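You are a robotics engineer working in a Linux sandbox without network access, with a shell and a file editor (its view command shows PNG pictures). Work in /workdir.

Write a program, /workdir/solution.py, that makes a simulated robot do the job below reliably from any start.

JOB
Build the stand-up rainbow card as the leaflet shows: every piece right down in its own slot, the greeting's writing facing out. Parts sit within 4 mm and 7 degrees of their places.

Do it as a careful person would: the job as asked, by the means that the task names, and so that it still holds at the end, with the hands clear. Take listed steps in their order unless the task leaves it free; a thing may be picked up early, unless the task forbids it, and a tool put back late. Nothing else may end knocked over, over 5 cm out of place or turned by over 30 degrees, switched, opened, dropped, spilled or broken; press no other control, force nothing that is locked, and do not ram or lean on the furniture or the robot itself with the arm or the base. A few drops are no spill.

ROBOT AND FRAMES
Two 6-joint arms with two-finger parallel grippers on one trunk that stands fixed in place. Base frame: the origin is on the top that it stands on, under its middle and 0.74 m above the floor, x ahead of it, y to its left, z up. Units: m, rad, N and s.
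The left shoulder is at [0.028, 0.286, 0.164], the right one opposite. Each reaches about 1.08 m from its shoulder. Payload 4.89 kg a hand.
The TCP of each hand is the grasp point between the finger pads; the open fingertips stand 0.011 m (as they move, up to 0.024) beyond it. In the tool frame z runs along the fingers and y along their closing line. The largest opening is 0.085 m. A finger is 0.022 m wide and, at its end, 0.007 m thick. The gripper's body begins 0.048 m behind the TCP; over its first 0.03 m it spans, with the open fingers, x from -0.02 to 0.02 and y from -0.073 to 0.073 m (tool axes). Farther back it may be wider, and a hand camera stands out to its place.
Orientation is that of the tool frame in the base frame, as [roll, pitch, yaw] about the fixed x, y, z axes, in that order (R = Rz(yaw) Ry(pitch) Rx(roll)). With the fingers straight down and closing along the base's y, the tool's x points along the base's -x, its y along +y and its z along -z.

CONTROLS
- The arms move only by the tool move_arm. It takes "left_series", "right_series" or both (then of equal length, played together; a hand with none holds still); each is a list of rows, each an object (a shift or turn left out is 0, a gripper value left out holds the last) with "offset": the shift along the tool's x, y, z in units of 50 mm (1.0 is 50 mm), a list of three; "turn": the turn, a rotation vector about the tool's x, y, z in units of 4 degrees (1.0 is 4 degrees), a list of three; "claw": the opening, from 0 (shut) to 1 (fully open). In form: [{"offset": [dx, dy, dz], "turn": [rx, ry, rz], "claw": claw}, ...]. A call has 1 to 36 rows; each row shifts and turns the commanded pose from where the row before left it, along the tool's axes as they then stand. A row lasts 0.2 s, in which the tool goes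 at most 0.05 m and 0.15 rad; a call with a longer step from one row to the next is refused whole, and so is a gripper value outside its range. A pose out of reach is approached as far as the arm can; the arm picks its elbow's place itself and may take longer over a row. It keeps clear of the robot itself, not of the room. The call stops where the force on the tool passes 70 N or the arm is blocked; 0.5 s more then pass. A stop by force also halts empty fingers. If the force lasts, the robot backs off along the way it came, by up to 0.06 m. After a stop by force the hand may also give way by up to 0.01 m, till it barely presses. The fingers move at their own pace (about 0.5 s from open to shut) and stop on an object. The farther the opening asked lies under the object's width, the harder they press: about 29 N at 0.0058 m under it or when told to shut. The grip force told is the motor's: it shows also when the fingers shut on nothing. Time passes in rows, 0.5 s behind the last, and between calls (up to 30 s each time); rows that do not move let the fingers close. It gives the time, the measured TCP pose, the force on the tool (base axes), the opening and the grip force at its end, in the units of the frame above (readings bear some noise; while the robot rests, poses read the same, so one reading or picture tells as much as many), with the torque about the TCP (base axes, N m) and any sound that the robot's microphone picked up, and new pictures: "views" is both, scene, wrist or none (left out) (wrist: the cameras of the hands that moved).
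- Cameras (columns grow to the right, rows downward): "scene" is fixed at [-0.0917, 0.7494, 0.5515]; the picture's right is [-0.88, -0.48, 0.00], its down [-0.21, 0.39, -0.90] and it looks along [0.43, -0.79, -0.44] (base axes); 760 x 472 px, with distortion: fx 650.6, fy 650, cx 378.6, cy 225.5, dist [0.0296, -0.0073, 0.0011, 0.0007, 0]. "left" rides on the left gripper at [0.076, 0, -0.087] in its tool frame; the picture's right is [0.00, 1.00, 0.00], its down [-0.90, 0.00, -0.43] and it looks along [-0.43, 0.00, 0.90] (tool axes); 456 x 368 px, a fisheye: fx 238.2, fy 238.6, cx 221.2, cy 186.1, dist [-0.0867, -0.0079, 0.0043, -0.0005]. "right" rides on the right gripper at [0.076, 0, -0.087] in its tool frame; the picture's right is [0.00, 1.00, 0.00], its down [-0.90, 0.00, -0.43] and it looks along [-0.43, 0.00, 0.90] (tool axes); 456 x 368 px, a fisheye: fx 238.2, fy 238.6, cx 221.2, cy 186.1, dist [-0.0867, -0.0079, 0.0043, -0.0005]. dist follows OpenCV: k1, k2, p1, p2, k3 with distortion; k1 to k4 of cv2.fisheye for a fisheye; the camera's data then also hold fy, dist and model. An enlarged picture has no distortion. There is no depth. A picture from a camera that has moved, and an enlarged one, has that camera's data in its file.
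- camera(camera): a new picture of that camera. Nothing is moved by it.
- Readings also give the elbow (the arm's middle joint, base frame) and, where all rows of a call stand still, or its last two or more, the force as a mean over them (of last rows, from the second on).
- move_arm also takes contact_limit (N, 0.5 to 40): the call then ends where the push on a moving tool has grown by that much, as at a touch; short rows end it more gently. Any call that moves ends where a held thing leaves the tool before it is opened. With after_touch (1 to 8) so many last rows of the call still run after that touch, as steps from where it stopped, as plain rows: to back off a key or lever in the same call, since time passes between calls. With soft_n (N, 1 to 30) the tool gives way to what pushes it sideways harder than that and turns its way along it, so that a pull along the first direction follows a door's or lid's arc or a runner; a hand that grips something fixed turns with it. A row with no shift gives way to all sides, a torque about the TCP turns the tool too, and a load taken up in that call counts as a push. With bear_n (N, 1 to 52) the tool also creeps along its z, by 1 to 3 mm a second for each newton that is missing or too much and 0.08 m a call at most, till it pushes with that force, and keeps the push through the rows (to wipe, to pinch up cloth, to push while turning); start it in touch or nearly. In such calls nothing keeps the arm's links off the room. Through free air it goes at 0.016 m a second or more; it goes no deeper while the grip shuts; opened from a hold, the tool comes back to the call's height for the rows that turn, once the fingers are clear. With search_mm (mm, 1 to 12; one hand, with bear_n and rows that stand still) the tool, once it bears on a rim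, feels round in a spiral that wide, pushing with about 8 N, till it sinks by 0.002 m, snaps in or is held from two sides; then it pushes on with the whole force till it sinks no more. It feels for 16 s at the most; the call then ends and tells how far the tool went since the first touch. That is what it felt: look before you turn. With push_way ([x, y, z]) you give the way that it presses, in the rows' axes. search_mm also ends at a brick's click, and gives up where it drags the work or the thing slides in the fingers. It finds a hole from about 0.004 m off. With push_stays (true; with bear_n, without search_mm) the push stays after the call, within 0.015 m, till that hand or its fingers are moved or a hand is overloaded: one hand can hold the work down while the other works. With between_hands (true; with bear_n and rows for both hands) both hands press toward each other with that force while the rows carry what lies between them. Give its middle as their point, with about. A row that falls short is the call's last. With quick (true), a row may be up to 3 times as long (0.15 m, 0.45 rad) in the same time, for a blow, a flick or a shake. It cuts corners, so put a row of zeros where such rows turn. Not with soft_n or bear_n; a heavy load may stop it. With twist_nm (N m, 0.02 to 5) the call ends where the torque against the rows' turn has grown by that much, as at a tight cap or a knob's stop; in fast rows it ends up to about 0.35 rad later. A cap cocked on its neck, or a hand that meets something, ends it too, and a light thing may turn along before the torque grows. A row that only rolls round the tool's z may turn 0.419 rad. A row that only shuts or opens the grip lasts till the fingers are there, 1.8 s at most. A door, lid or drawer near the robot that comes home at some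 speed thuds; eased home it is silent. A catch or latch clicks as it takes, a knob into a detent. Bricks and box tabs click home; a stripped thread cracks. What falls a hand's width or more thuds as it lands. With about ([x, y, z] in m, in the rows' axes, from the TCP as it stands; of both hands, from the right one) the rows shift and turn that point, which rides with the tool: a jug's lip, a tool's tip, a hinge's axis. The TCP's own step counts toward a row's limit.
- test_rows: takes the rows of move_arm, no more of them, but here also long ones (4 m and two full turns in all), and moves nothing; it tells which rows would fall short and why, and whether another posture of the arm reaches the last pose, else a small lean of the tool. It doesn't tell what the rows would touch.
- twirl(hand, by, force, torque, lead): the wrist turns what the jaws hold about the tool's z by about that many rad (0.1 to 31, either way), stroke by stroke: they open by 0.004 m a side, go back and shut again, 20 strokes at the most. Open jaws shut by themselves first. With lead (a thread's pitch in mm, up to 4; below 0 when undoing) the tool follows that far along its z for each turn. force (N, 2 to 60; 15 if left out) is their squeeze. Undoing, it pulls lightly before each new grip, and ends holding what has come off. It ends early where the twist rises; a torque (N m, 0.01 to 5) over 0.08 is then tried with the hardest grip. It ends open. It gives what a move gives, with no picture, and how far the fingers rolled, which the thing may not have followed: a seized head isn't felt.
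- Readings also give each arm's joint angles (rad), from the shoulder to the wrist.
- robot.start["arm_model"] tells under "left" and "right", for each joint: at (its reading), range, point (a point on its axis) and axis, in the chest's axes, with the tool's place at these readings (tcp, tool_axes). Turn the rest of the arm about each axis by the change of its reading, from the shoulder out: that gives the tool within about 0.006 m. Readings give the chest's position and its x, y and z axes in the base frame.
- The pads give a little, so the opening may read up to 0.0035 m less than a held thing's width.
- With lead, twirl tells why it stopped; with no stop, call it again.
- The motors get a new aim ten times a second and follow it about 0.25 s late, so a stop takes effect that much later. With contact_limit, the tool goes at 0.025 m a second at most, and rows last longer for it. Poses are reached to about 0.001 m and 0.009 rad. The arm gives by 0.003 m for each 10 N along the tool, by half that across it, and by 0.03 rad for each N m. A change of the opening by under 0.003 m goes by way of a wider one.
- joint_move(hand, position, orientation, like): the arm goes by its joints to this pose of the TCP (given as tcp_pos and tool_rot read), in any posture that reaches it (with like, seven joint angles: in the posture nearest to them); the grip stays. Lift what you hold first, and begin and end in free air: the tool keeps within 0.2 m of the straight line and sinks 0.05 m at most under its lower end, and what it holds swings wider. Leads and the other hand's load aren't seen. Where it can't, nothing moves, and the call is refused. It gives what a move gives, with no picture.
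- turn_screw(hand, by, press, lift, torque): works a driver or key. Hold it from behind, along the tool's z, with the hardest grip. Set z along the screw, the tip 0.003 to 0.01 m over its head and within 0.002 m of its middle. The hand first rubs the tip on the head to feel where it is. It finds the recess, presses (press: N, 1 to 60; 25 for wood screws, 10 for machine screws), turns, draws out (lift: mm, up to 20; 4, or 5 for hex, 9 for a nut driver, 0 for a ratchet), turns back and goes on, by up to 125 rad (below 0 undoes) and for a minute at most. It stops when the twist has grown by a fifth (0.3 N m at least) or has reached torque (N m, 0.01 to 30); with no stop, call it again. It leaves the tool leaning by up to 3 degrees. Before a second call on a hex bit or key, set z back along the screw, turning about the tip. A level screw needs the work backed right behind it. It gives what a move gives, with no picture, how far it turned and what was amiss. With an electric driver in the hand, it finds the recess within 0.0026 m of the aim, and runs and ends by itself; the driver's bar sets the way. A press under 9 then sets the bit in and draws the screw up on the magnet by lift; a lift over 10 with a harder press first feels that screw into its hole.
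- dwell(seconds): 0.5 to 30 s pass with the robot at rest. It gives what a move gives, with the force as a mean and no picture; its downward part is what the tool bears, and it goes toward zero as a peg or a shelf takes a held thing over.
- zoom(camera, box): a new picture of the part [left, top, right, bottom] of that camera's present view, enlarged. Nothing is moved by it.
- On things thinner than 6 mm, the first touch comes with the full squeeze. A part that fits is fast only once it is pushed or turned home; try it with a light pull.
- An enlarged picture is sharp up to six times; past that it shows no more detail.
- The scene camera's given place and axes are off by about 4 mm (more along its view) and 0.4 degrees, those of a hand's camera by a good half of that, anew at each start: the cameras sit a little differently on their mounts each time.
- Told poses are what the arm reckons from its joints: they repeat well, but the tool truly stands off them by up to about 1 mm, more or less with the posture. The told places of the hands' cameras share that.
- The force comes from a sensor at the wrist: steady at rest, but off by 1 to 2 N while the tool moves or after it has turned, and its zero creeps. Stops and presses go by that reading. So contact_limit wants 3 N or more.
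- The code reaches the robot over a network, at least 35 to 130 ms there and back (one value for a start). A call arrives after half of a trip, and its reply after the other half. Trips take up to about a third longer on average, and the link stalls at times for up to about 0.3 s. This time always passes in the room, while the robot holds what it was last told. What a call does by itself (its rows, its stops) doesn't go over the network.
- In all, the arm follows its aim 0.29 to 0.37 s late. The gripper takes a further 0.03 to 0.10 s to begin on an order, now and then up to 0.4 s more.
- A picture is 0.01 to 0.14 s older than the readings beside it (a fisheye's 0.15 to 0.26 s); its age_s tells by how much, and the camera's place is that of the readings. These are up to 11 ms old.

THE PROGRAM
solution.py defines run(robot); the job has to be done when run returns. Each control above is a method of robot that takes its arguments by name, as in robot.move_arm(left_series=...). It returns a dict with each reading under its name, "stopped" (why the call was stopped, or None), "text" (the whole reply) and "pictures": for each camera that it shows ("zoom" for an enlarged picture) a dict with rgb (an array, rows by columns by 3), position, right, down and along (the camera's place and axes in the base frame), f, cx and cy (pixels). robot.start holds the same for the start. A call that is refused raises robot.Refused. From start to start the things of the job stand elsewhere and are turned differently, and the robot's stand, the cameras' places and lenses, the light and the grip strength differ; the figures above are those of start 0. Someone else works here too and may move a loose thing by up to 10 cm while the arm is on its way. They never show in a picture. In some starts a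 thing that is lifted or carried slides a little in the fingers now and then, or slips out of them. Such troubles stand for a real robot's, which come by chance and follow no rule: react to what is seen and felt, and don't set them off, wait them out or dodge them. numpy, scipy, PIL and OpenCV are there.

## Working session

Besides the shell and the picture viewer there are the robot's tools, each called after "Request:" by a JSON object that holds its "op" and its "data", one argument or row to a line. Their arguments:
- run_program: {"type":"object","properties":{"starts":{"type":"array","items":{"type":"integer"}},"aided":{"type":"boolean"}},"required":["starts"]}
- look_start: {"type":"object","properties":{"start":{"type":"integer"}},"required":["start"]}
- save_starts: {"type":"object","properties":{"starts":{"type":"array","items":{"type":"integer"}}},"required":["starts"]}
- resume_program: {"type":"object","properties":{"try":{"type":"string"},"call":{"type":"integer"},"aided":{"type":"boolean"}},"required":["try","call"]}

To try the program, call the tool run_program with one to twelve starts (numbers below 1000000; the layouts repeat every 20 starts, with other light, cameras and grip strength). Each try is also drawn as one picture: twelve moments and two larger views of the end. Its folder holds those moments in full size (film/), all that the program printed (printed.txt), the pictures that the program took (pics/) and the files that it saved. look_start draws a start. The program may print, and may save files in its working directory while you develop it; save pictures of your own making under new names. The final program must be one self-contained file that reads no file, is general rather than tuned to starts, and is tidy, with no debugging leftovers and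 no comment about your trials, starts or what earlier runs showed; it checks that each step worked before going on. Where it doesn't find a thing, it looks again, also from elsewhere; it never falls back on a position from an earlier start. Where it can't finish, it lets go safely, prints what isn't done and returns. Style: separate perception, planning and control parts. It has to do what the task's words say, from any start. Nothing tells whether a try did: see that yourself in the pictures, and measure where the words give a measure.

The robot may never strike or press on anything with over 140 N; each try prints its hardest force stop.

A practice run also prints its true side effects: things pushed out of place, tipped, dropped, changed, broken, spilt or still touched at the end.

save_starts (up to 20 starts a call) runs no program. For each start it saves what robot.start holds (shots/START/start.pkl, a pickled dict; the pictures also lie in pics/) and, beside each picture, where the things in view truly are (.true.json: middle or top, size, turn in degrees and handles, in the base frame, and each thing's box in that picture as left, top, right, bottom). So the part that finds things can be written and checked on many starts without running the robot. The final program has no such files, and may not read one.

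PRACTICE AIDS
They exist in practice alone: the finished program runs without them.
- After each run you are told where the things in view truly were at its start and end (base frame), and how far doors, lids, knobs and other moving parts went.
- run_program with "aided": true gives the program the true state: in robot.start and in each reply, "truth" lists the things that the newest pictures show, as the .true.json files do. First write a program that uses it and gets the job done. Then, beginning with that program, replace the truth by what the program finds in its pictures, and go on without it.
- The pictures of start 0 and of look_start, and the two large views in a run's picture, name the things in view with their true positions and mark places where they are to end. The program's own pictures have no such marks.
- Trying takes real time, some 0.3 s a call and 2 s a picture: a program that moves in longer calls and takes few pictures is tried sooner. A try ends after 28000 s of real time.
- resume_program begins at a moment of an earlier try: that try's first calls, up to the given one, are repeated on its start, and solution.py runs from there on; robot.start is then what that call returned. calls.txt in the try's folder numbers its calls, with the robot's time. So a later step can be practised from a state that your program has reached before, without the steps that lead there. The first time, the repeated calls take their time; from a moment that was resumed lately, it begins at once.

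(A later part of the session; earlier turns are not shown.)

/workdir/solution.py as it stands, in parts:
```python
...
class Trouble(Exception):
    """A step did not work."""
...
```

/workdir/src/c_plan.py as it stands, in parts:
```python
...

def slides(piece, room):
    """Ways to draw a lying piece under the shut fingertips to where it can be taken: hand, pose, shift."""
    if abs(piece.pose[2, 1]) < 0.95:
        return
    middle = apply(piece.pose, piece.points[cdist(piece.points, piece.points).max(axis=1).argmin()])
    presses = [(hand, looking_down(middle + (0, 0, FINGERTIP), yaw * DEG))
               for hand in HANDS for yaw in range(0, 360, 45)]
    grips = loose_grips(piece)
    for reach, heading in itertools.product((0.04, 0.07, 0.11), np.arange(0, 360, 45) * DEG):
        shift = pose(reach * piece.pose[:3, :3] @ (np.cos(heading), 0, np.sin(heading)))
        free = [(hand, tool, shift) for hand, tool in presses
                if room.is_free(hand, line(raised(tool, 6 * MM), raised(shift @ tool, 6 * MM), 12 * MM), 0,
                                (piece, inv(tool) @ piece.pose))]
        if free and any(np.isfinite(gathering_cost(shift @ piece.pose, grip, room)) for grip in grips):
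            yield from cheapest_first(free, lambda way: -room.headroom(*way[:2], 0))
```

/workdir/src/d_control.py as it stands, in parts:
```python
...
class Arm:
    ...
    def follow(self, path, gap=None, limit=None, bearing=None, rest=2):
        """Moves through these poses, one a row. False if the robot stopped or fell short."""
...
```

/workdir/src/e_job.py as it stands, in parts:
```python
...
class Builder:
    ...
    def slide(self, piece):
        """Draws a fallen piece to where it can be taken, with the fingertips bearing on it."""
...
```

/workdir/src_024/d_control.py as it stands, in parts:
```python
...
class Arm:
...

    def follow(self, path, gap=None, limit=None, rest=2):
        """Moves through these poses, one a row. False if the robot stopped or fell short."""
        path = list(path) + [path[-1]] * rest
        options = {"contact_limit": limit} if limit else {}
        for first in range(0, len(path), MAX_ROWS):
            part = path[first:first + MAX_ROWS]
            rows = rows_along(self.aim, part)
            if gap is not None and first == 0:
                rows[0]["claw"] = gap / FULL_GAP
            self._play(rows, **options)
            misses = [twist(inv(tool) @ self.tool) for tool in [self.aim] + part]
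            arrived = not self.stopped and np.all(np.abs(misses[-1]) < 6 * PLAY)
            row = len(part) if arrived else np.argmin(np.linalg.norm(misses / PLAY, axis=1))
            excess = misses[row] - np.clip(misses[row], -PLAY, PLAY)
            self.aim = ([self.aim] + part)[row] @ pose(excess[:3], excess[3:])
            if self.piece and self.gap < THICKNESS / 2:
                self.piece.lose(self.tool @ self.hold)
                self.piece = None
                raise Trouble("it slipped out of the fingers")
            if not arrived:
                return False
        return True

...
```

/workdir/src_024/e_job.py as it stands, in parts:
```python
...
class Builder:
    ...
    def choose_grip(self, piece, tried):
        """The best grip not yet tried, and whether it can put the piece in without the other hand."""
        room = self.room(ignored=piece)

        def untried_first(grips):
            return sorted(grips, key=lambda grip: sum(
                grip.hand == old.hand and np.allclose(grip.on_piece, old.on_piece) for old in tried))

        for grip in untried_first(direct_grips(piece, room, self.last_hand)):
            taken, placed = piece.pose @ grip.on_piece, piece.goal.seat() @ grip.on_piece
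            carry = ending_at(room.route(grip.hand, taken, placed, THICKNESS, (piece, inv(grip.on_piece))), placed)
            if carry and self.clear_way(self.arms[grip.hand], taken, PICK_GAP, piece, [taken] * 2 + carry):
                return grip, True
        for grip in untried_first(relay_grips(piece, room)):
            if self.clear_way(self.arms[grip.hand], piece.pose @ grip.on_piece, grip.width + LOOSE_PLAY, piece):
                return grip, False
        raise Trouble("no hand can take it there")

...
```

```bash
cd /workdir && cat src/d_control.py; sed -n 1,250p src/e_job.py
```

```text
# ======================================================================================
# Control
# ======================================================================================

FULL_GAP = 85 * MM
MAX_ROWS = 36
PLAY = np.repeat((1.2 * MM, 0.007), 3)


def rows_along(start, path):
    rows = []
    for before, after in zip([start] + path, path):
        change = twist(inv(before) @ after)
        rows.append({"offset": (change[:3] / (50 * MM)).tolist(), "turn": (change[3:] / (4 * DEG)).tolist()})
    return rows


class Arm:
    """One hand with its camera.

    `aim` follows the pose that the robot was last told and `tool` is the measured one.
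    `piece` is what the fingers hold and `hold` its pose in the tool's frame.
    """

    def __init__(self, robot, hand):
        self.robot, self.hand = robot, hand
        self.mount, self.white = NOMINAL_MOUNT, np.ones(3)
        self.lens = robot.start["pictures"][hand]
        self.piece, self.hold = None, None
        self._read(robot.start)
        self.aim = self.tool

    @property
    def load(self):
        return self.piece and (self.piece, self.hold)

    def _call(self, control, **arguments):
        try:
            return getattr(self.robot, control)(**arguments)
        except self.robot.Refused as refusal:
            raise Trouble(f"the robot refused {control}: {refusal}") from refusal

    def _read(self, reply):
        turn = Rotation.from_euler("xyz", reply[f"{self.hand}_tool_rot"]).as_rotvec()
        self.tool = pose(reply[f"{self.hand}_tcp_pos"], turn)
        self.force = np.array(reply.get(f"{self.hand}_mean force", reply[f"{self.hand}_force"]))
        self.gap = reply[f"{self.hand}_finger_gap"]
        self.stopped = reply["stopped"]

    def _play(self, rows, **options):
        self._read(self._call("move_arm", **{f"{self.hand}_series": rows}, **options))

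    def follow(self, path, gap=None, limit=None, bearing=None, rest=2):
        """Moves through these poses, one a row. False if the robot stopped or fell short."""
        path = list(path) + [path[-1]] * rest
        options = {name: force for name, force in (("contact_limit", limit), ("bear_n", bearing)) if force}
        for first in range(0, len(path), MAX_ROWS):
            part = path[first:first + MAX_ROWS]
            rows = rows_along(self.aim, part)
            if gap is not None and first == 0:
                rows[0]["claw"] = gap / FULL_GAP
            self._play(rows, **options)
            misses = [twist(inv(tool) @ self.tool) for tool in [self.aim] + part]
            arrived = not self.stopped and np.all(np.abs(misses[-1]) < 6 * PLAY)
            row = len(part) if arrived else np.argmin(np.linalg.norm(misses / PLAY, axis=1))
            excess = misses[row] - np.clip(misses[row], -PLAY, PLAY)
            self.aim = ([self.aim] + part)[row] @ pose(excess[:3], excess[3:])
            if self.piece and self.gap < THICKNESS / 2:
                self.piece.lose(self.tool @ self.hold)
                self.piece = None
                raise Trouble("it slipped out of the fingers")
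            if not arrived:
                return False
        return True

    def glide(self, goal, step=45 * MM, **options):
        return self.follow(line(self.aim, goal, step), **options)

    def aim_for(self, goal):
        """The aim that takes the measured pose to this goal."""
        return goal @ inv(self.tool) @ self.aim

    def set_gap(self, gap):
        self._play([{"claw": gap / FULL_GAP}, {}, {}])

    def grasp(self, grip, bearing=None):
        """Shuts the fingers for this grip, bearing with that force on what is under them."""
        opening = self.gap
        if bearing:
            self._play([{}] * 5 + [{"claw": 0}, {}, {}], bear_n=bearing)
            self.aim = self.tool
        else:
            self.set_gap(0)
        if not 0.8 * grip.width - MM < self.gap < 1.2 * grip.span + 3 * MM:
            self.set_gap(opening)
            raise Trouble("the fingers did not close on it")

    def release(self, gap=RELEASE_GAP):
        self.piece = None
        self.set_gap(gap)

    def objection(self, path):
        """Why the robot can't follow this path; empty if it can. Its end is tested most closely."""
        head, tail = path[:-MAX_ROWS // 3], path[-MAX_ROWS // 3:]
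        stride = len(head) // (MAX_ROWS - len(tail)) + 1
        rows = rows_along(self.aim, head[::-stride][::-1] + tail)
        text = self._call("test_rows", **{f"{self.hand}_series": rows})["text"]
        return text if "fall short" in text else ""

    def _view(self, picture):
        return View(picture, self.tool @ self.mount, self.white, self.tool, self.gap, self.load)

    def look_wide(self):
        return self._view(self._call("camera", camera=self.hand)["pictures"][self.hand])

    def look_at(self, points, margin=0.06):
        """An enlarged, undistorted picture of these points and that angle around them."""
        lens = self._view(self.lens)
        pixels = lens.project(np.reshape(points, (-1, 3)))
        reach = np.array([0.75, 0.68]) * lens.focal
        low = np.clip(pixels.min(axis=0) - margin * lens.focal, lens.centre - reach, lens.centre + reach - 80)
        high = np.clip(pixels.max(axis=0) + margin * lens.focal, low + 80, lens.centre + reach)
        box = [int(round(value)) for value in (*low, *high)]
        return self._view(self._call("zoom", camera=self.hand, box=box)["pictures"]["zoom"])


# ======================================================================================
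# The job
# ======================================================================================

ATTEMPTS = 7
OVERVIEWS = ((0.40, 0.22), (0.48, 0.15), (0.42, 0.40))
CALIBRATION_VIEWS = ((0, 50, 220, -120), (50, -20, 110, -120), (0, 30, 110, 0),
                     (60, 0, 220, 0), (-20, -50, 220, 120), (40, 20, 110, 120))


class Builder:
    def __init__(self, robot):
        chest = np.array(robot.start["chest position"])
        self.robot = robot
        self.kit = Kit()
        self.arms = {hand: Arm(robot, hand) for hand in HANDS}
        self.models = {hand: Kinematics(robot.start["arm_model"][hand], chest) for hand in HANDS}
        self.last_hand = "right"

    def room(self, ignored=None):
        return Surroundings(self.kit, self.models, ignored)

    # ---- moving about

    def park(self, arm, spots):
        """Takes the arm to the first of these poses that it can get to. False if there is none."""
        room = self.room()
        for spot in spots:
            path = room.route(arm.hand, arm.aim, spot, arm.gap, arm.load)
            if path and not arm.objection(path):
                return arm.follow(path, rest=0)
        return False

    def withdraw(self, arm):
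        return self.park(arm, self.room().parking_spots(arm.hand, [self.arms[OTHER[arm.hand]].aim], 0.03))

    def clear_way(self, arm, goal, gap, ignored=None, onward=()):
        """A route to above the goal from which the arm can go down and onward; None if there is none.

        The other arm is parked if it is in the way.
        """
        other, room = self.arms[OTHER[arm.hand]], self.room(ignored)
        choice, spares = 0, [0.03, 0.06, 0.10]
        for _ in range(6):
            path = room.route(arm.hand, arm.aim, goal, gap, arm.load, choice=choice)
            if path is None:
                break
            whole = [*ending_at(path, goal), *onward]
            if room.arm_clearance(arm.hand, whole, [other.aim]) < spares[0]:
                spots = room.parking_spots(other.hand, whole, spares[0])
                if spots and not self.park(other, spots) and self.withdraw(arm):
                    self.park(other, spots)
                    continue
            objection = arm.objection(whole)
            if not objection:
                return path
            if "other arm" in objection and len(spares) > 1:
                del spares[0]
            else:
                choice += 1
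        return None

    def travel(self, arm, goal, gap=None, ignored=None, depth=0.0):
        """Goes to above the goal, with room to go on down to that depth under it."""
        path = self.clear_way(arm, goal, gap or arm.gap, ignored, [raised(goal, -depth)] * 2)
        if path is None:
            raise Trouble("there is no free way")
        if not arm.follow(path, gap=gap, rest=3):
            raise Trouble(f"the arm did not arrive ({arm.stopped})")

    def go_to(self, arm, goal, gap=None):
        """Goes right to the goal. False if there is none, or no way to it."""
        path = goal is not None and self.clear_way(arm, goal, gap or arm.gap)
        return bool(path) and arm.follow(ending_at(path, goal), gap=gap, rest=3)

    # ---- finding things

    def find(self, arm, wide_view, board, centre, reach, slack=1.0):
        """Searches for a board and checks each likely place in an enlarged picture."""
        known = [other for other in self.kit.boards if other is not board and other.pose is not None]
        for guesses in search_board(wide_view, board, centre, reach, known):
            view = arm.look_at([board.faces(guess) for guess in guesses], margin=0.12)
            closer = next(search_board(view, board, guesses[0][:2, 3], 0.05, known), [])
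            frame = locate_board(view, board, self.kit.pieces, closer or guesses, slack)
            if frame is not None:
                board.pose = frame
                return True
        return False

    def overview(self, x, y):
        """Takes both hands high over the table, y to each side. Returns each arm's view."""
        for arm in sorted(self.arms.values(), key=lambda arm: self.models[arm.hand].side * arm.aim[1, 3]):
            model = self.models[arm.hand]
            up, spot = raised(arm.aim, 0.42 - arm.aim[2, 3]), looking_down((x, model.side * y, 0.42))
            if self.kit.leaflet is not None:
                self.go_to(arm, spot, PICK_GAP)
            else:
                arm.follow(line(arm.aim, up) + (model.sweep(up, spot) or line(up, spot)), gap=PICK_GAP, rest=3)
        return {arm: arm.look_wide() for arm in self.arms.values()}

    def survey(self):
        """Finds the boards and the leaflet from high up, looking again from other places if need be."""
        for place in OVERVIEWS:
            views = self.overview(*place)
            for arm, view in views.items():
                cast = table_white(view)
                arm.white, view.rgb = arm.white * cast, view.rgb / np.float32(cast)
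                for board in self.kit.boards:
                    if board.pose is None:
                        self.find(arm, view, board, (0.3, view.eye[1]), 0.3, slack=6)
            if all(board.pose is not None for board in self.kit.boards):
                self.kit.leaflet = locate_leaflet(views.values(), self.kit.racks)
                return
        raise Trouble("not found: " + ", ".join(board.name for board in self.kit.boards if board.pose is None))

    def sight(self, arm, board, slack=1.0):
        """Looks at a board where it was. Returns the view, or None if the board doesn't show there."""
        view = arm.look_at(board.faces(board.pose))
        frame, _ = fit_board(view, board, board.pose, self.kit.pieces, slack)
        frame, support = fit_board(view, board, frame, self.kit.pieces, slack)
        if support < 0.8:
            nearby = locate_board(view, board, self.kit.pieces, [board.pose], slack)
            if nearby is not None:
                frame = nearby
            elif support < 0.6:
                return None
        board.pose = frame
        return view

    def find_again(self, arm, board, slack=1.0):
        """Searches for a board that has been moved, from ever higher up."""
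        for height in (0.0, 0.30, 0.45):
            if height > arm.aim[2, 3]:
                arm.glide(raised(arm.aim, height - arm.aim[2, 3]), rest=3)
            if self.find(arm, arm.look_wide(), board, board.pose[:2, 3], 0.15, slack):
                return
        raise Trouble(f"the {board.name} is not seen")

    def come_to(self, arm, board, goal, slack=1.0, **options):
        """Travels to goal(), a pose over the board, anew if the board turns out to have moved.

        Returns the last view of the board.
        """
        for attempt in range(5):
            expected = goal()
            self.travel(arm, expected, **options)
            view = self.sight(arm, board, slack)
            if view is None:
                self.find_again(arm, board, slack)
                continue
            if arm.piece:
                arm.hold = inv(arm.tool) @ fit_edge_on(view, arm.piece, arm.tool @ arm.hold)
            if np.linalg.norm(goal()[:3, 3] - arm.aim[:3, 3]) < 5 * MM:
                return view
            above = raised(goal(), max(arm.aim[2, 3] - goal()[2, 3], 0))
            if not arm.follow(line(arm.aim, above) + line(above, goal(), 25 * MM), rest=3):
                raise Trouble(f"the arm did not get down ({arm.stopped})")
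            close_view = self.sight(arm, board, slack)
            if close_view or attempt >= 2:
                return close_view or view
        raise Trouble(f"the {board.name} keeps moving")

    def calibrate(self, arm):
        """Finds how the camera sits on the hand, by looking at the base with the wrist turned."""
        base = self.kit.base
        for _ in range(3):
            tools, sightings = [], []
            for *offset, roll in CALIBRATION_VIEWS:
                spot = self.room().viewpoint(arm.hand, base.pose[:3, 3], np.array(offset) * MM, roll * DEG)
                if spot is None:
                    continue
                direct = self.models[arm.hand].sweep(arm.aim, spot)
                if not (tools and direct and self.room().is_free(arm.hand, direct, arm.gap, margin=10 * MM)):
                    direct = ending_at(self.clear_way(arm, spot, arm.gap), spot)
                if not (direct and arm.follow(direct, rest=3)):
                    continue
                view = self.sight(arm, base, slack=20)
                if view is None:
                    self.find_again(arm, base, slack=20)
                    break
                tools.append(view.tool)
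                sightings.append(inv(view.pose) @ base.pose)
            if len(tools) >= 4:
                mount, misfit = solve_mount(tools, sightings)
                if misfit < 6:
                    arm.mount, base.pose = mount, tools[-1] @ mount @ sightings[-1] if view else base.pose
                    return
        raise Trouble(f"the {arm.hand} camera's place could not be measured")

    def measure_hold(self, arm):
        """Shows the held piece's face to the other hand's camera, to learn how it sits in the fingers."""
        watcher, side = self.arms[OTHER[arm.hand]], self.models[arm.hand].side
        for yaw in sorted((0, np.pi), key=lambda yaw: -np.cos(yaw) * arm.aim[0, 0]):
            self.travel(arm, looking_down((0.36, side * 0.08, 0.42), yaw))
            self.travel(watcher, pose((0.36, -side * 0.08, 0.44), (side * 64 * DEG, 0, 0))
                        @ looking_down((0, 0, 0), -side * np.pi / 2))
            fingers = apply(arm.tool, [(0, 0, -15 * MM)])
            view = watcher.look_at(np.vstack([*arm.piece.faces(arm.tool @ arm.hold), fingers]), margin=0.1)
            fits = [fit_face_on(view, arm.piece, arm.tool, arm.hold @ pose((0, 0, -drop))) for drop in (0, 17 * MM)]
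            hold, support = max(fits, key=lambda fit: fit[1])
            if support > 0.5:
                arm.hold = hold
                return
        raise Trouble("its place in the fingers could not be measured")

    def views_around(self, point):
        """Enlarged pictures of a place from three sides."""
        views = []
        for hand in sorted(HANDS, key=lambda hand: abs(np.linalg.norm(point - self.models[hand].origin) - 0.45)):
            for roll in (-120, 0, 120):
                spot = self.room().viewpoint(hand, point, (0.03, 0.11, 0.23), roll * DEG)
                if len(views) < 3 and self.go_to(self.arms[hand], spot):
                    views.append(self.arms[hand].look_at(ground_grid(point, 0.12, 0.12, point[2])))
        return views

    def examine(self, piece, point):
        """The pose of a lost piece near this point, from views centred on it; None if it isn't there."""
        for _ in range(3):
            views = self.views_around(point)
            frame = locate_loose(views, piece, self.kit, point) if len(views) > 1 else None
            if frame is None:
                break
            middle = np.r_[apply(frame, piece.points)[:, :2].mean(axis=0), BOARD_HEIGHT]
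            if np.linalg.norm(middle - point) < 0.08:
                return frame
            point = middle
        return None

    def find_fallen(self, piece):
        """Searches for a lost piece, from several places if need be, and notes where it is."""
        def promise(patch):
            return min(patch[1], 1e-3) / (0.1 + np.linalg.norm(patch[0][:2] - piece.last_known[:2, 3]))

        checked = []
        for place in OVERVIEWS:
            patches = [(np.r_[piece.last_known[:2, 3], BOARD_HEIGHT], 2e-4)]
            for view in self.overview(*place).values():
                patches += colour_patches(view, piece, self.kit)
            points = (point for point, _ in sorted(patches, key=promise, reverse=True)
                      if all(np.linalg.norm(point - old) > 0.05 for old in checked))
            for point in itertools.islice(points, 3):
                checked.append(point)
                frame = self.examine(piece, point)
                if frame is not None:
                    return piece.found(frame)
        raise Trouble("it has fallen and is not seen")

    # ---- taking a piece

    def choose_grip(self, piece, tried):
```

```bash
cd /workdir && sed -n 250,540p src/e_job.py
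```

```text
    def choose_grip(self, piece, tried):
        """The best grip not yet tried, or None, and whether it can put the piece in without the other hand."""
        room = self.room(ignored=piece)

        def untried_first(grips):
            return sorted(grips, key=lambda grip: sum(
                grip.hand == old.hand and np.allclose(grip.on_piece, old.on_piece) for old in tried))

        for grip in untried_first(direct_grips(piece, room, self.last_hand)):
            taken, placed = piece.pose @ grip.on_piece, piece.goal.seat() @ grip.on_piece
            carry = ending_at(room.route(grip.hand, taken, placed, THICKNESS, (piece, inv(grip.on_piece))), placed)
            if carry and self.clear_way(self.arms[grip.hand], taken, PICK_GAP, piece, [taken] * 2 + carry):
                return grip, True
        for grip in untried_first(relay_grips(piece, room)):
            if self.clear_way(self.arms[grip.hand], grip.taking(piece.pose), grip.opening, piece):
                return grip, False
        return None, False

    def slide(self, piece):
        """Draws a fallen piece to where it can be taken, with the fingertips bearing on it."""
        for hand, tool, shift in slides(piece, self.room()):
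            arm = self.arms[hand]
            if self.go_to(arm, raised(tool, 15 * MM), gap=0.0):
                if not arm.glide(raised(tool, -8 * MM), step=1.5 * MM, limit=4):
                    arm.glide(shift @ arm.aim, step=5 * MM, bearing=4)
                piece.lose(shift @ piece.pose)
                arm.glide(raised(arm.aim, 0.05), step=10 * MM)
                return
        raise Trouble("no hand can take it there")

    def grasp_standing(self, arm, piece, grip):
        """Pinches a piece that stands in a slot. Returns the tool's pose at which it did."""
        def pinch():
            return piece.pose @ grip.on_piece

        clear = piece.height + FINGERTIP + 12 * MM - grip.on_piece[2, 3]
        self.come_to(arm, piece.slot.board, lambda: raised(pinch(), clear), gap=PICK_GAP, ignored=piece)
        above = raised(pinch(), clear - 5 * MM)
        if not arm.follow([arm.aim_for(tool) for tool in [above] + line(above, pinch(), 5 * MM)], limit=4):
            raise Trouble("the fingers met something")
        tool = arm.tool
        arm.grasp(grip)
        return tool

    def grasp_fallen(self, arm, piece, grip):
        """Pinches a loose piece; by its edges, with the fingertips on what it lies on."""
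        by_edges = grip.width > THICKNESS
        pinch = grip.taking(piece.pose)
        if not self.go_to(arm, backed_off(pinch, LOOSE_APPROACH), grip.opening):
            raise Trouble("there is no free way")
        arrived = (arm.glide(backed_off(pinch, 6 * MM), step=4 * MM, limit=4, rest=0)
                   and arm.glide(backed_off(pinch, -8 * MM * by_edges), step=1.5 * MM, limit=4))
        if (inv(pinch) @ arm.tool)[2, 3] < -6 * MM:
            raise Trouble("the fingers met something")
        arm.grasp(grip, bearing=3 if by_edges and not arrived else None)
        return arm.tool

    def pick(self, piece, grip):
        """Takes a piece and lifts it clear. Returns the arm that holds it."""
        arm, slot, rest = self.arms[grip.hand], piece.slot, piece.pose
        self.last_hand = grip.hand
        tool = (self.grasp_standing if slot else self.grasp_fallen)(arm, piece, grip)
        error = twist(inv(grip.taking(piece.pose)) @ tool)
        arm.piece, arm.hold = piece, inv(grip.on_piece @ pose(error[:3] * (1, 0, 1), error[3:] * (0, 1, 0)))
        droop = apply(rest, piece.points)[:, 2].min() - apply(tool @ arm.hold, piece.points)[:, 2].min()
        clear = raised(arm.aim, LIFT_OUT + max(droop, 0))
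        piece.lose(rest)
        if not slot:
            clear = self.room().way_out(arm.hand, clear, grip.width, arm.load)
        if not arm.glide(clear, step=4 * MM, limit=8, rest=0):
            arm.glide(tool, step=2 * MM, limit=12)
            arm.release(grip.span + 6 * MM)
            piece.slot = slot
            raise Trouble("it does not come free")
        return arm

    def hand_over(self, giver):
        """Passes the held piece to the other hand, in a grip that can put it in. Returns that arm."""
        piece, taker, room = giver.piece, self.arms[OTHER[giver.hand]], self.room()
        giving, gap = Grip(giver.hand, inv(giver.hold), giver.gap), THICKNESS + 2 * LOOSE_PLAY
        for grip in receiving_grips(giving, placing_grips(piece, room), room):
            meeting, load = meeting_pose(giving, grip), (piece, inv(grip.on_piece))
            pinch = meeting @ grip.on_piece
            waiting = backed_off(pinch, 0.14)
            if not (room.route(taker.hand, pinch, piece.goal.seat() @ grip.on_piece, THICKNESS, load)
                    and self.go_to(taker, waiting, gap) and self.go_to(giver, meeting @ giving.on_piece)
                    and np.allclose(taker.aim, waiting, atol=0.02) and not taker.objection(line(waiting, pinch))):
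                continue
            if taker.glide(backed_off(pinch, LOOSE_APPROACH)) and taker.glide(pinch, step=4 * MM, limit=4):
                with contextlib.suppress(Trouble):
                    taker.grasp(grip)
                    giver.release(giver.gap + LOOSE_PLAY)
                    taker.piece, taker.hold = load
            empty = giver if taker.piece else taker
            empty.glide(backed_off(empty.aim, 0.14))
            if taker.piece:
                self.measure_hold(taker)
                return taker
        raise Trouble("it could not be passed to the other hand")

    # ---- putting a piece in

    def align(self, arm, target):
        """Brings the held piece's foot to the target; the arm takes small steps only from afar."""
        for attempt in range(6):
            error = twist(inv(target) @ arm.tool @ arm.hold)
            sideways = abs(error[1]) + arm.piece.half_foot * abs(error[5])
            if max(sideways / 0.3, abs(error[0]) / 0.4, abs(error[2]) / 1.0) < MM * (1 + 0.2 * attempt):
                break
            tilt = error[3:5] * (np.abs(error[3:5]) > 0.008)
            gain = 1.0 if attempt == 0 else 0.6
            goal = target @ pose(-gain * error[:3], -gain * np.r_[tilt, error[5]]) @ inv(target) @ arm.aim
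            aside = target @ pose((2 * MM, 2 * MM, 4 * MM), (0, 0, 0.02)) @ inv(target) @ goal
            if not arm.follow(line(arm.aim, aside, 5 * MM) + [aside] + line(aside, goal, 3 * MM), limit=3.5):
                return False
        return True

    def insert(self, arm, slot):
        """Lowers the held piece till it bears or the fingers run out of room. Returns the way left."""
        def remaining():
            return (inv(slot.seat()) @ arm.tool @ arm.hold)[2, 3]

        free = arm.force[2]
        stop = self.room().release_height(arm.hand, slot.seat() @ inv(arm.hold))
        ending = [(stop / MM, 2, 6, 2.5)] if stop else [(2, 2.5, 6, 2.5), (-1.5, 1, 10, 1.0), (-3, 1, 10, 1.0)]
        for height, step, limit, bearing in [(13.5, 1.5, 4, 1.8), (10, 1, 8, 2.5)] + ending:
            arrived = arm.glide(raised(arm.aim, height * MM - remaining()), step=step * MM, limit=limit)
            if not arrived or arm.force[2] - free > bearing:
                break
        return remaining()

    def press_down(self, arm, piece):
        """Presses on a standing piece's top with the shut fingertips, and feels that it is right down."""
        top = apply(piece.pose, (0, 0, piece.height))
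        corner = np.array([-11 * MM * np.clip(10 * arm.aim[2, 0], -1, 1), 0, FINGERTIP])

        def aim_at(height):
            return pose(top + (0, 0, height) - apply(arm.tool, corner)) @ arm.aim

        if not arm.glide(aim_at(SLOT_DEPTH + 3 * MM), gap=0.0, step=20 * MM, rest=3):
            raise Trouble("the hand does not get over it")
        for force in (6, 14):
            if arm.glide(aim_at(2 * MM), step=2 * MM, limit=force):
                arm.glide(aim_at(-6 * MM), step=MM, limit=force)
            down = arm.stopped and abs(apply(arm.tool, corner)[2] - top[2]) < 2 * MM
            arm.glide(aim_at(SLOT_DEPTH + 3 * MM), step=10 * MM)
            if down:
                return
        raise Trouble("it was not felt to be right down")

    def press_again(self, piece):
        """Presses a piece that is in its slot down from straight above."""
        for grip in placing_grips(piece, self.room(ignored=piece)):
            def above():
                return raised(piece.pose @ grip.on_piece, piece.height + 0.045 - grip.on_piece[2, 3])

            arm = self.arms[grip.hand]
            if self.clear_way(arm, above(), RELEASE_GAP):
                self.come_to(arm, piece.slot.board, above, gap=RELEASE_GAP)
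                return self.press_down(arm, piece)
        raise Trouble("no hand can press it down")

    def place(self, arm, slot):
        """Puts the held piece right down into the slot and lets go of it."""
        piece = arm.piece

        def hover():
            return raised(slot.seat(), LIFT_OUT + 12 * MM) @ inv(arm.hold)

        shifts = [(0, 0), (0, 0), (1, 0), (-1, 0), (0, 0.8), (0, -0.8), (2, 0), (-2, 0)]
        for tries in (2, 2, 6, 8, 8):
            self.come_to(arm, slot.board, hover, depth=LIFT_OUT + 8 * MM)
            for x, y in shifts[:tries]:
                aligned = self.align(arm, slot.seat() @ pose((x * MM, y * MM, SLOT_DEPTH + 2.5 * MM)))
                remaining = self.insert(arm, slot) if aligned else np.inf
                if remaining < 7 * MM:
                    return self.let_go(arm, slot, remaining)
                arm.glide(raised(arm.aim, hover()[2, 3] - arm.aim[2, 3]), step=4 * MM, rest=3)
                if remaining > SLOT_DEPTH + 1.5 * MM or self.sight(arm, slot.board) is None:
                    break
            self.measure_hold(arm)
        raise Trouble("it does not go into its slot")

    def let_go(self, arm, slot, remaining):
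        """Leaves the piece in the slot. Unless it was felt and is seen right down, it is pressed down."""
        piece, pinch = arm.piece, apply(inv(arm.hold), (0, 0, FINGERTIP))
        clear = piece.height + FINGERTIP + 18 * MM - inv(arm.hold)[2, 3]
        arm.release()
        piece.slot = slot
        arm.glide(raised(arm.aim, clear), step=10 * MM)
        if slot is piece.goal:
            view = self.sight(arm, slot.board)
            felt = abs(remaining) < 1.2 * MM and abs(pinch[0]) < 40 * MM
            if not (felt and view and piece_support(view, piece, piece.pose) > 0.6):
                self.press_down(arm, piece)

    def check_writing(self):
        """Looks at the banner's faces. If the writing shows at the back, the banner has to come out."""
        banner, hands = self.kit.banner, (self.last_hand, OTHER[self.last_hand])
        for side, height, hand, yaw in itertools.product((-1, 1), (0.13, 0.21), hands, (0, np.pi)):
            arm = self.arms[hand]
            heading = np.arctan2(arm.aim[1, 0], arm.aim[0, 0]) + yaw
            spot = looking_down(apply(banner.pose, (0, side * 0.1, height)), heading)
            if self.room().headroom(hand, spot, arm.gap) < 8 * MM or not self.go_to(arm, spot):
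                continue
            seen = self.sight(arm, self.kit.base)
            ink = ink_share(arm.look_at(banner.faces(banner.pose)), banner.pose) if seen else None
            if ink is None or (side < 0 and ink < 0.1):
                continue
            if side > 0 and ink > 0.1:
                banner.slot, banner.loose = None, banner.pose @ HALF_TURN
            return
        print("The banner's writing could not be made out.")

    def lay_down(self, arm):
        """Lowers the held piece onto a free part of the table and lets go of it."""
        spots = self.room().table_spots(arm.hand, arm.aim, arm.gap, arm.load)
        any(self.go_to(arm, spot) for spot in itertools.islice(spots, 5))
        lowest = apply(arm.tool @ arm.hold, arm.piece.points)[:, 2].min()
        arm.glide(raised(arm.aim, -lowest), step=3 * MM, limit=4)
        arm.piece.lose(arm.tool @ arm.hold)
        arm.release(arm.gap + LOOSE_PLAY)
        arm.glide(raised(arm.aim, 0.06), step=10 * MM)

    # ---- the whole card

    def empty_hands(self):
        """Puts what a hand still holds back into its rack, or else on the table."""
        for arm in self.arms.values():
            with contextlib.suppress(Trouble):
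                if arm.piece and arm.hold[2, 2] < -0.5:
                    self.place(arm, arm.piece.home)
            with contextlib.suppress(Trouble):
                if arm.piece:
                    self.lay_down(arm)

    def install(self, piece):
        """Gets one piece into its slot, beginning again from where it is when a step goes wrong."""
        tried = []
        for attempt in range(ATTEMPTS):
            try:
                if piece.pose is None:
                    self.find_fallen(piece)
                if piece.slot is piece.goal:
                    self.press_again(piece)
                else:
                    grip, direct = self.choose_grip(piece, tried)
                    if grip is None:
                        self.slide(piece)
                        continue
                    tried.append(grip)
                    arm = self.pick(piece, grip)
                    self.place(arm if direct else self.hand_over(arm), piece.goal)
                if piece is self.kit.banner:
                    self.check_writing()
                if piece.slot is piece.goal:
                    return
            except Trouble as trouble:
                print(f"The {piece.name}: {trouble}.")
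                self.empty_hands()
                if piece.pose is not None and (attempt % 2 or not piece.slot):
                    piece.lose(piece.pose)
        raise Trouble(f"the {piece.name} could not be put in")

    def build(self):
        to_do = list(self.kit.pieces)
        try:
            self.survey()
            for arm in self.arms.values():
                self.calibrate(arm)
            while to_do:
                self.install(to_do[0])
                del to_do[0]
        except Trouble as trouble:
            print(f"Stopped: {trouble}. Not done: {', '.join(piece.name for piece in to_do)}.")
        else:
            print("The card is built.")
        if self.kit.leaflet is not None:
            for hand in (self.last_hand, OTHER[self.last_hand]):
                with contextlib.suppress(Trouble):
                    self.withdraw(self.arms[hand])


def run(robot):
    Builder(robot).build()
```

```bash
cd /workdir && cp -r src src_029 && cat dev/ed.py && python3 - <<'E'
import re
p='src/c_plan.py'; s=open(p).read()
i=s.index('\n\ndef slides(piece, room):')
s=s[:i]+'\n\n'
open(p,'w').write(s)
p='src/d_control.py'; s=open(p).read()
s=s.replace("def follow(self, path, gap=None, limit=None, bearing=None, rest=2):","def follow(self, path, gap=None, limit=None, rest=2):")
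s=s.replace('''options = {name: force for name, force in (("contact_limit", limit), ("bear_n", bearing)) if force}''','''options = {"contact_limit": limit} if limit else {}''')
open(p,'w').write(s)
p='src/e_job.py'; s=open(p).read()
a=s.index('        return None, False\n'); b=s.index('        raise Trouble("no hand can take it there")')
s=s[:a]+s[b:]
s=s.replace('"""The best grip not yet tried, or None, and whether','"""The best grip not yet tried, and whether')
s=s.replace('''                    if grip is None:
                        self.slide(piece)
                        continue
''','')
open(p,'w').write(s)
E
tail -c 300 src/c_plan.py | cat -A | tail -5; tail -c 200 src_024/c_plan.py | cat -A | tail -4; diff -r src_024 src; ./mk.sh final; python3 -m pyflakes solution.py; wc solution.py; cat dev/wrap.py
```

```text
class F:
    def __init__(s,n):
        import glob; s.p=(glob.glob(f'/workdir/src/{n}_*.py') or [n])[0]; s.s=open(s.p).read()
    def rep(s,a,b):
        assert s.s.count(a)==1,(s.s.count(a),a); s.s=s.s.replace(a,b); return s
    def between(s,a,b,new):
        i=s.s.index(a); j=s.s.index(b,i) if b else len(s.s); s.s=s.s[:i]+new+s.s[j:]; return s
    def __enter__(s): return s
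    def __exit__(s,t,*a):
        if t is None: open(s.p,'w').write(s.s)
    placing = placing_grips(piece, room)$
    return cheapest_first(cheapest_first(candidates, cost)[:24],$
                          lambda grip: cost(grip) + 3 / (0.2 + len(receiving_grips(grip, placing, room))))$
$
$
    return cheapest_first(cheapest_first(candidates, cost)[:24],$
                          lambda grip: cost(grip) + 3 / (0.2 + len(receiving_grips(grip, placing, room))))$
$
$
diff -r src_024/c_plan.py src/c_plan.py
11a12
> RIM_BITE = 14 * MM
254a256,265
>     def way_out(self, hand, tool, gap, load):
>         """A pose at or beside this one, from which the load can rise without catching on anything."""
>         def spare(spot):
>             return min(MM, *(self.clearance(hand, each, gap, load)
>                              for each in line(spot, raised(spot, self.top - LIFT_OUT), 10 * MM)))
> 
>         shifts = [(0, 0, 0)] + [reach * MM * np.array([np.cos(heading * DEG), np.sin(heading * DEG), 0])
>                                 for reach in (10, 20, 30) for heading in range(0, 360, 45)]
>         return max((pose(shift) @ tool for shift in shifts), key=spare)
> 
288c299,302
<     """A way to hold a piece: a hand, the tool's pose in the piece's frame and the width held."""
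---
>     """A way to hold a piece: a hand, the tool's pose in the piece's frame and the width held.
> 
>     With a `slant`, the fingers close at that angle to the faces, and the piece turns as it is lifted.
>     """
291a306,319
>     slant: float = 0.0
> 
>     @property
>     def span(self):
>         """The gap at which the fingers meet the piece."""
>         return self.width / np.cos(self.slant) + RIM_BITE * abs(np.tan(self.slant))
> 
>     @property
>     def opening(self):
>         return self.span + LOOSE_PLAY * np.cos(self.slant) ** 2
> 
>     def taking(self, frame):
>         """The tool's pose for taking a piece that has this pose."""
>         return frame @ self.on_piece @ turned_about((0, 0, FINGERTIP - RIM_BITE / 2), (self.slant, 0, 0))
302,303c330,333
<     tips = points - 14 * MM * normals
<     grips = face_grips(np.c_[tips[:, 0], tips[:, 2], np.arctan2(normals[:, 0], normals[:, 2])])
---
>     tips = points - RIM_BITE * normals
>     pinches = np.c_[tips[:, 0], tips[:, 2], np.arctan2(normals[:, 0], normals[:, 2])]
>     grips = [Grip(grip.hand, grip.on_piece, slant=slant * DEG)
>              for grip in face_grips(pinches) for slant in (0, 35, -35)]
319,322c349,351
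< def taking_cost(piece, grip, room):
<     tool = piece.pose @ grip.on_piece
<     if piece.slot:
<         return awkwardness(tool, room.headroom(grip.hand, tool, PICK_GAP))
---
> def gathering_cost(frame, grip, room):
>     """The cost of taking a loose piece that has this pose."""
>     tool, gap = grip.taking(frame), grip.opening
325,327c354,364
<     gap = grip.width + LOOSE_PLAY
<     spare = [room.clearance(grip.hand, backed_off(tool, distance * MM), gap) for distance in (4, 18)]
<     return awkwardness(tool, min(*spare, room.headroom(grip.hand, backed_off(tool, LOOSE_APPROACH), gap)))
---
>     spare = min(room.clearance(grip.hand, backed_off(tool, distance * MM), gap) for distance in (4, 18))
>     if spare > 0:
>         spare = min(spare, room.headroom(grip.hand, backed_off(tool, LOOSE_APPROACH), gap))
>     return awkwardness(tool, spare) + 10 * abs(grip.slant)
> 
> 
> def taking_cost(piece, grip, room):
>     if not piece.slot:
>         return gathering_cost(piece.pose, grip, room)
>     tool = grip.taking(piece.pose)
>     return awkwardness(tool, room.headroom(grip.hand, tool, PICK_GAP))
diff -r src_024/d_control.py src/d_control.py
86,87c86,87
<     def grasp(self, width, bearing=None):
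<         """Shuts the fingers on something of this width, bearing with that force on what is under them."""
---
>     def grasp(self, grip, bearing=None):
>         """Shuts the fingers for this grip, bearing with that force on what is under them."""
94c94
<         if not 0.8 * width - MM < self.gap < 1.2 * width + 3 * MM:
---
>         if not 0.8 * grip.width - MM < self.gap < 1.2 * grip.span + 3 * MM:
diff -r src_024/e_job.py src/e_job.py
199c199,200
<             hold, support = fit_face_on(view, arm.piece, arm.tool, arm.hold)
---
>             fits = [fit_face_on(view, arm.piece, arm.tool, arm.hold @ pose((0, 0, -drop))) for drop in (0, 17 * MM)]
>             hold, support = max(fits, key=lambda fit: fit[1])
263c264
<             if self.clear_way(self.arms[grip.hand], piece.pose @ grip.on_piece, grip.width + LOOSE_PLAY, piece):
---
>             if self.clear_way(self.arms[grip.hand], grip.taking(piece.pose), grip.opening, piece):
278c279
<         arm.grasp(THICKNESS)
---
>         arm.grasp(grip)
284,285c285,286
<         pinch = piece.pose @ grip.on_piece
<         if not self.go_to(arm, backed_off(pinch, LOOSE_APPROACH), grip.width + LOOSE_PLAY):
---
>         pinch = grip.taking(piece.pose)
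>         if not self.go_to(arm, backed_off(pinch, LOOSE_APPROACH), grip.opening):
291c292
<         arm.grasp(grip.width, bearing=3 if by_edges and not arrived else None)
---
>         arm.grasp(grip, bearing=3 if by_edges and not arrived else None)
299c300
<         error = twist(inv(piece.pose @ grip.on_piece) @ tool)
---
>         error = twist(inv(grip.taking(piece.pose)) @ tool)
300a302,303
>         droop = apply(rest, piece.points)[:, 2].min() - apply(tool @ arm.hold, piece.points)[:, 2].min()
>         clear = raised(arm.aim, LIFT_OUT + max(droop, 0))
302c305,307
<         if not arm.glide(raised(arm.aim, LIFT_OUT), step=4 * MM, limit=8, rest=0):
---
>         if not slot:
>             clear = self.room().way_out(arm.hand, clear, grip.width, arm.load)
>         if not arm.glide(clear, step=4 * MM, limit=8, rest=0):
304c309
<             arm.release(grip.width + 6 * MM)
---
>             arm.release(grip.span + 6 * MM)
323c328
<                     taker.grasp(THICKNESS)
---
>                     taker.grasp(grip)
 1835 10717 89156 solution.py


# ---------------- development logging (not part of the final program)
import pickle as _pk, traceback as _tb, time as _tm
_LOG=[];_TXT=[];_S={'n':0,'t':0,'depth':0}
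np.set_printoptions(suppress=True,linewidth=220,precision=2)
def _say(*a): _TXT.append(f"[{_S['n']} {_S['t']}] "+' '.join(str(x) for x in a))
class _Robot:
    def __init__(s,r): s._r=r; s.start=r.start; s.Refused=r.Refused
    def __getattr__(s,name):
        f=getattr(s._r,name)
        def call(**k):
            _S['n']+=1
            t0=_tm.time();s0=_S['t'];r=f(**k);_S.setdefault('real',[]).append((name,r.get('time_s',s0)-s0,_tm.time()-t0))
            _S['t']=r.get('time_s',_S['t'])
            for p in r['pictures'].values(): p['call']=_S['n']
            _LOG.append(('call',_S['n'],name,k,{a:b for a,b in r.items() if a not in('pictures',)}))
            if name=='move_arm':
                h='left' if 'left_series' in k else 'right'
                snd=[l for l in r['text'].split('\n') if 'sound' in l or 'heard' in l or 'short' in l]
                _say('   move',h[0],len(k[h+'_series']),k.get('contact_limit',''),np.array(r[h+'_tcp_pos'])*1e3,'F',r.get(h+'_mean force',r[h+'_force']),'gap',r[h+'_finger_gap'],r[h+'_finger_force'],(r['stopped'] or '').replace('the force on the tool changed by as much as was asked; the commanded pose now lies on the row\'s line, as far along as the tool got','TOUCH'),*snd)
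            if name=='test_rows' and 'fall short' in r['text']: _say('   TEST',r['text'][:200])
            return r
        return call
def _fmt(v):
    if isinstance(v,np.ndarray) and v.shape==(4,4): return str(twist(v)*1e3)
    if isinstance(v,(Piece,Board)): return v.name
    if isinstance(v,Slot): return v.board.name
    if isinstance(v,Arm): return v.hand
    if isinstance(v,Grip): return f'Grip({v.hand} x{v.on_piece[0,3]*1e3:.0f} side{np.sign(v.on_piece[0,0])} lean{-np.degrees(np.arcsin(v.on_piece[2,0])):.0f} w{v.width*1e3:.0f} z{v.on_piece[2,3]*1e3:.0f} s{v.slant:.1f})'
    if isinstance(v,(float,np.floating)): return f'{v:.4f}'
    if isinstance(v,tuple): return '('+', '.join(_fmt(x) for x in v)+')'
    if isinstance(v,(list,View,Builder,Kit)) or callable(v): return ''
    return str(v)
def _strip(v):
    if isinstance(v,View): return ('view',v.call,v.pose,v.white_,v.tool,v.gap,v.held)
    if isinstance(v,Board): return ('board',v.name,v.pose)
    if isinstance(v,Piece): return ('piece',v.name,v.last_known)
    if isinstance(v,list) and v and isinstance(v[0],Piece): return ('pieces',[None if p.slot is None else 'home' if p.slot is p.home else 'goal' for p in v],[b.pose for b in _S['b'].kit.boards])
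    if isinstance(v,Kit): return _strip(v.pieces)
    if isinstance(v,list) and v and isinstance(v[0],View): return [_strip(x) for x in v]
    if hasattr(v,'__dataclass_fields__'): return dict(v.__dict__)
    return v
def _trace(owner,name,keep=False,enter=False):
    f=getattr(owner,name,None) if owner else globals().get(name)
    if f is None: return
    def g(*a,**k):
        if enter: _say('>',name,*[_fmt(x) for x in a])
        rec=[_strip(x) for x in a] if keep else None
        t0=_tm.process_time()
        try: r=f(*a,**k)
        except Trouble as e:
            _say('!',name,repr(e)); raise
        if keep: _LOG.append(('fn',_S['n'],name,rec,k,_strip(r)))
        if name=='fit_edge_on': _say('  edge_on',twist(inv(a[2])@r)*1e3); return r
        if name=='fit_fingers': _say('  fingers',twist(inv(a[1])@r)*1e3); return r
        if name=='fit_face_on': _say('  face_on',twist(inv(a[3])@r[0])*1e3,r[1]); return r
        if not(enter and r is None): _say(' ',name,*[_fmt(x) for x in a if isinstance(x,(Piece,Board))],'->',_fmt(r),'cpu %.1f'%(_tm.process_time()-t0))
        return r
    setattr(owner,name,g) if owner else globals().__setitem__(name,g)
_vi=View.__init__
def _vinit(s,picture,frame,white,*a,**k):
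    _vi(s,picture,frame,white,*a,**k); s.call=picture.get('call',0); s.white_=white
View.__init__=_vinit
_bi=Builder.__init__
def _binit(s,r): _bi(s,r); _S['b']=s
Builder.__init__=_binit
for _n in ('locate_board','solve_mount','fit_board','fit_edge_on','fit_face_on','ink_share','locate_loose','colour_patches'): _trace(None,_n,keep=True)
for _n in ('table_white','fit_fingers','overlap'): _trace(None,_n)
for _n in ('survey','calibrate','choose_grip','pick','place','align','insert','measure_hold','press_down','let_go','find_again','find_fallen','hand_over','lay_down','slide','press_again','check_writing','withdraw'): _trace(Builder,_n,enter=_n not in('align','insert','choose_grip'))
_run=run
def run(robot):
    t0=_tm.time()
    try:
        (globals().get('_dev') or _run)(_Robot(robot))
    except Exception:
        _say(_tb.format_exc()); print(_tb.format_exc()[-150:])
    finally:
        _say('real',round(_tm.time()-t0),{n:np.sum([(1,b,c) for a,b,c in _S.get('real',[]) if a==n],axis=0) for n in('move_arm','zoom','camera','test_rows')})
        open('trace.txt','w').write('\n'.join(_TXT)+'\n'); _pk.dump(_LOG,open('log.pkl','wb'))
python3.13: No module named pyflakes
```

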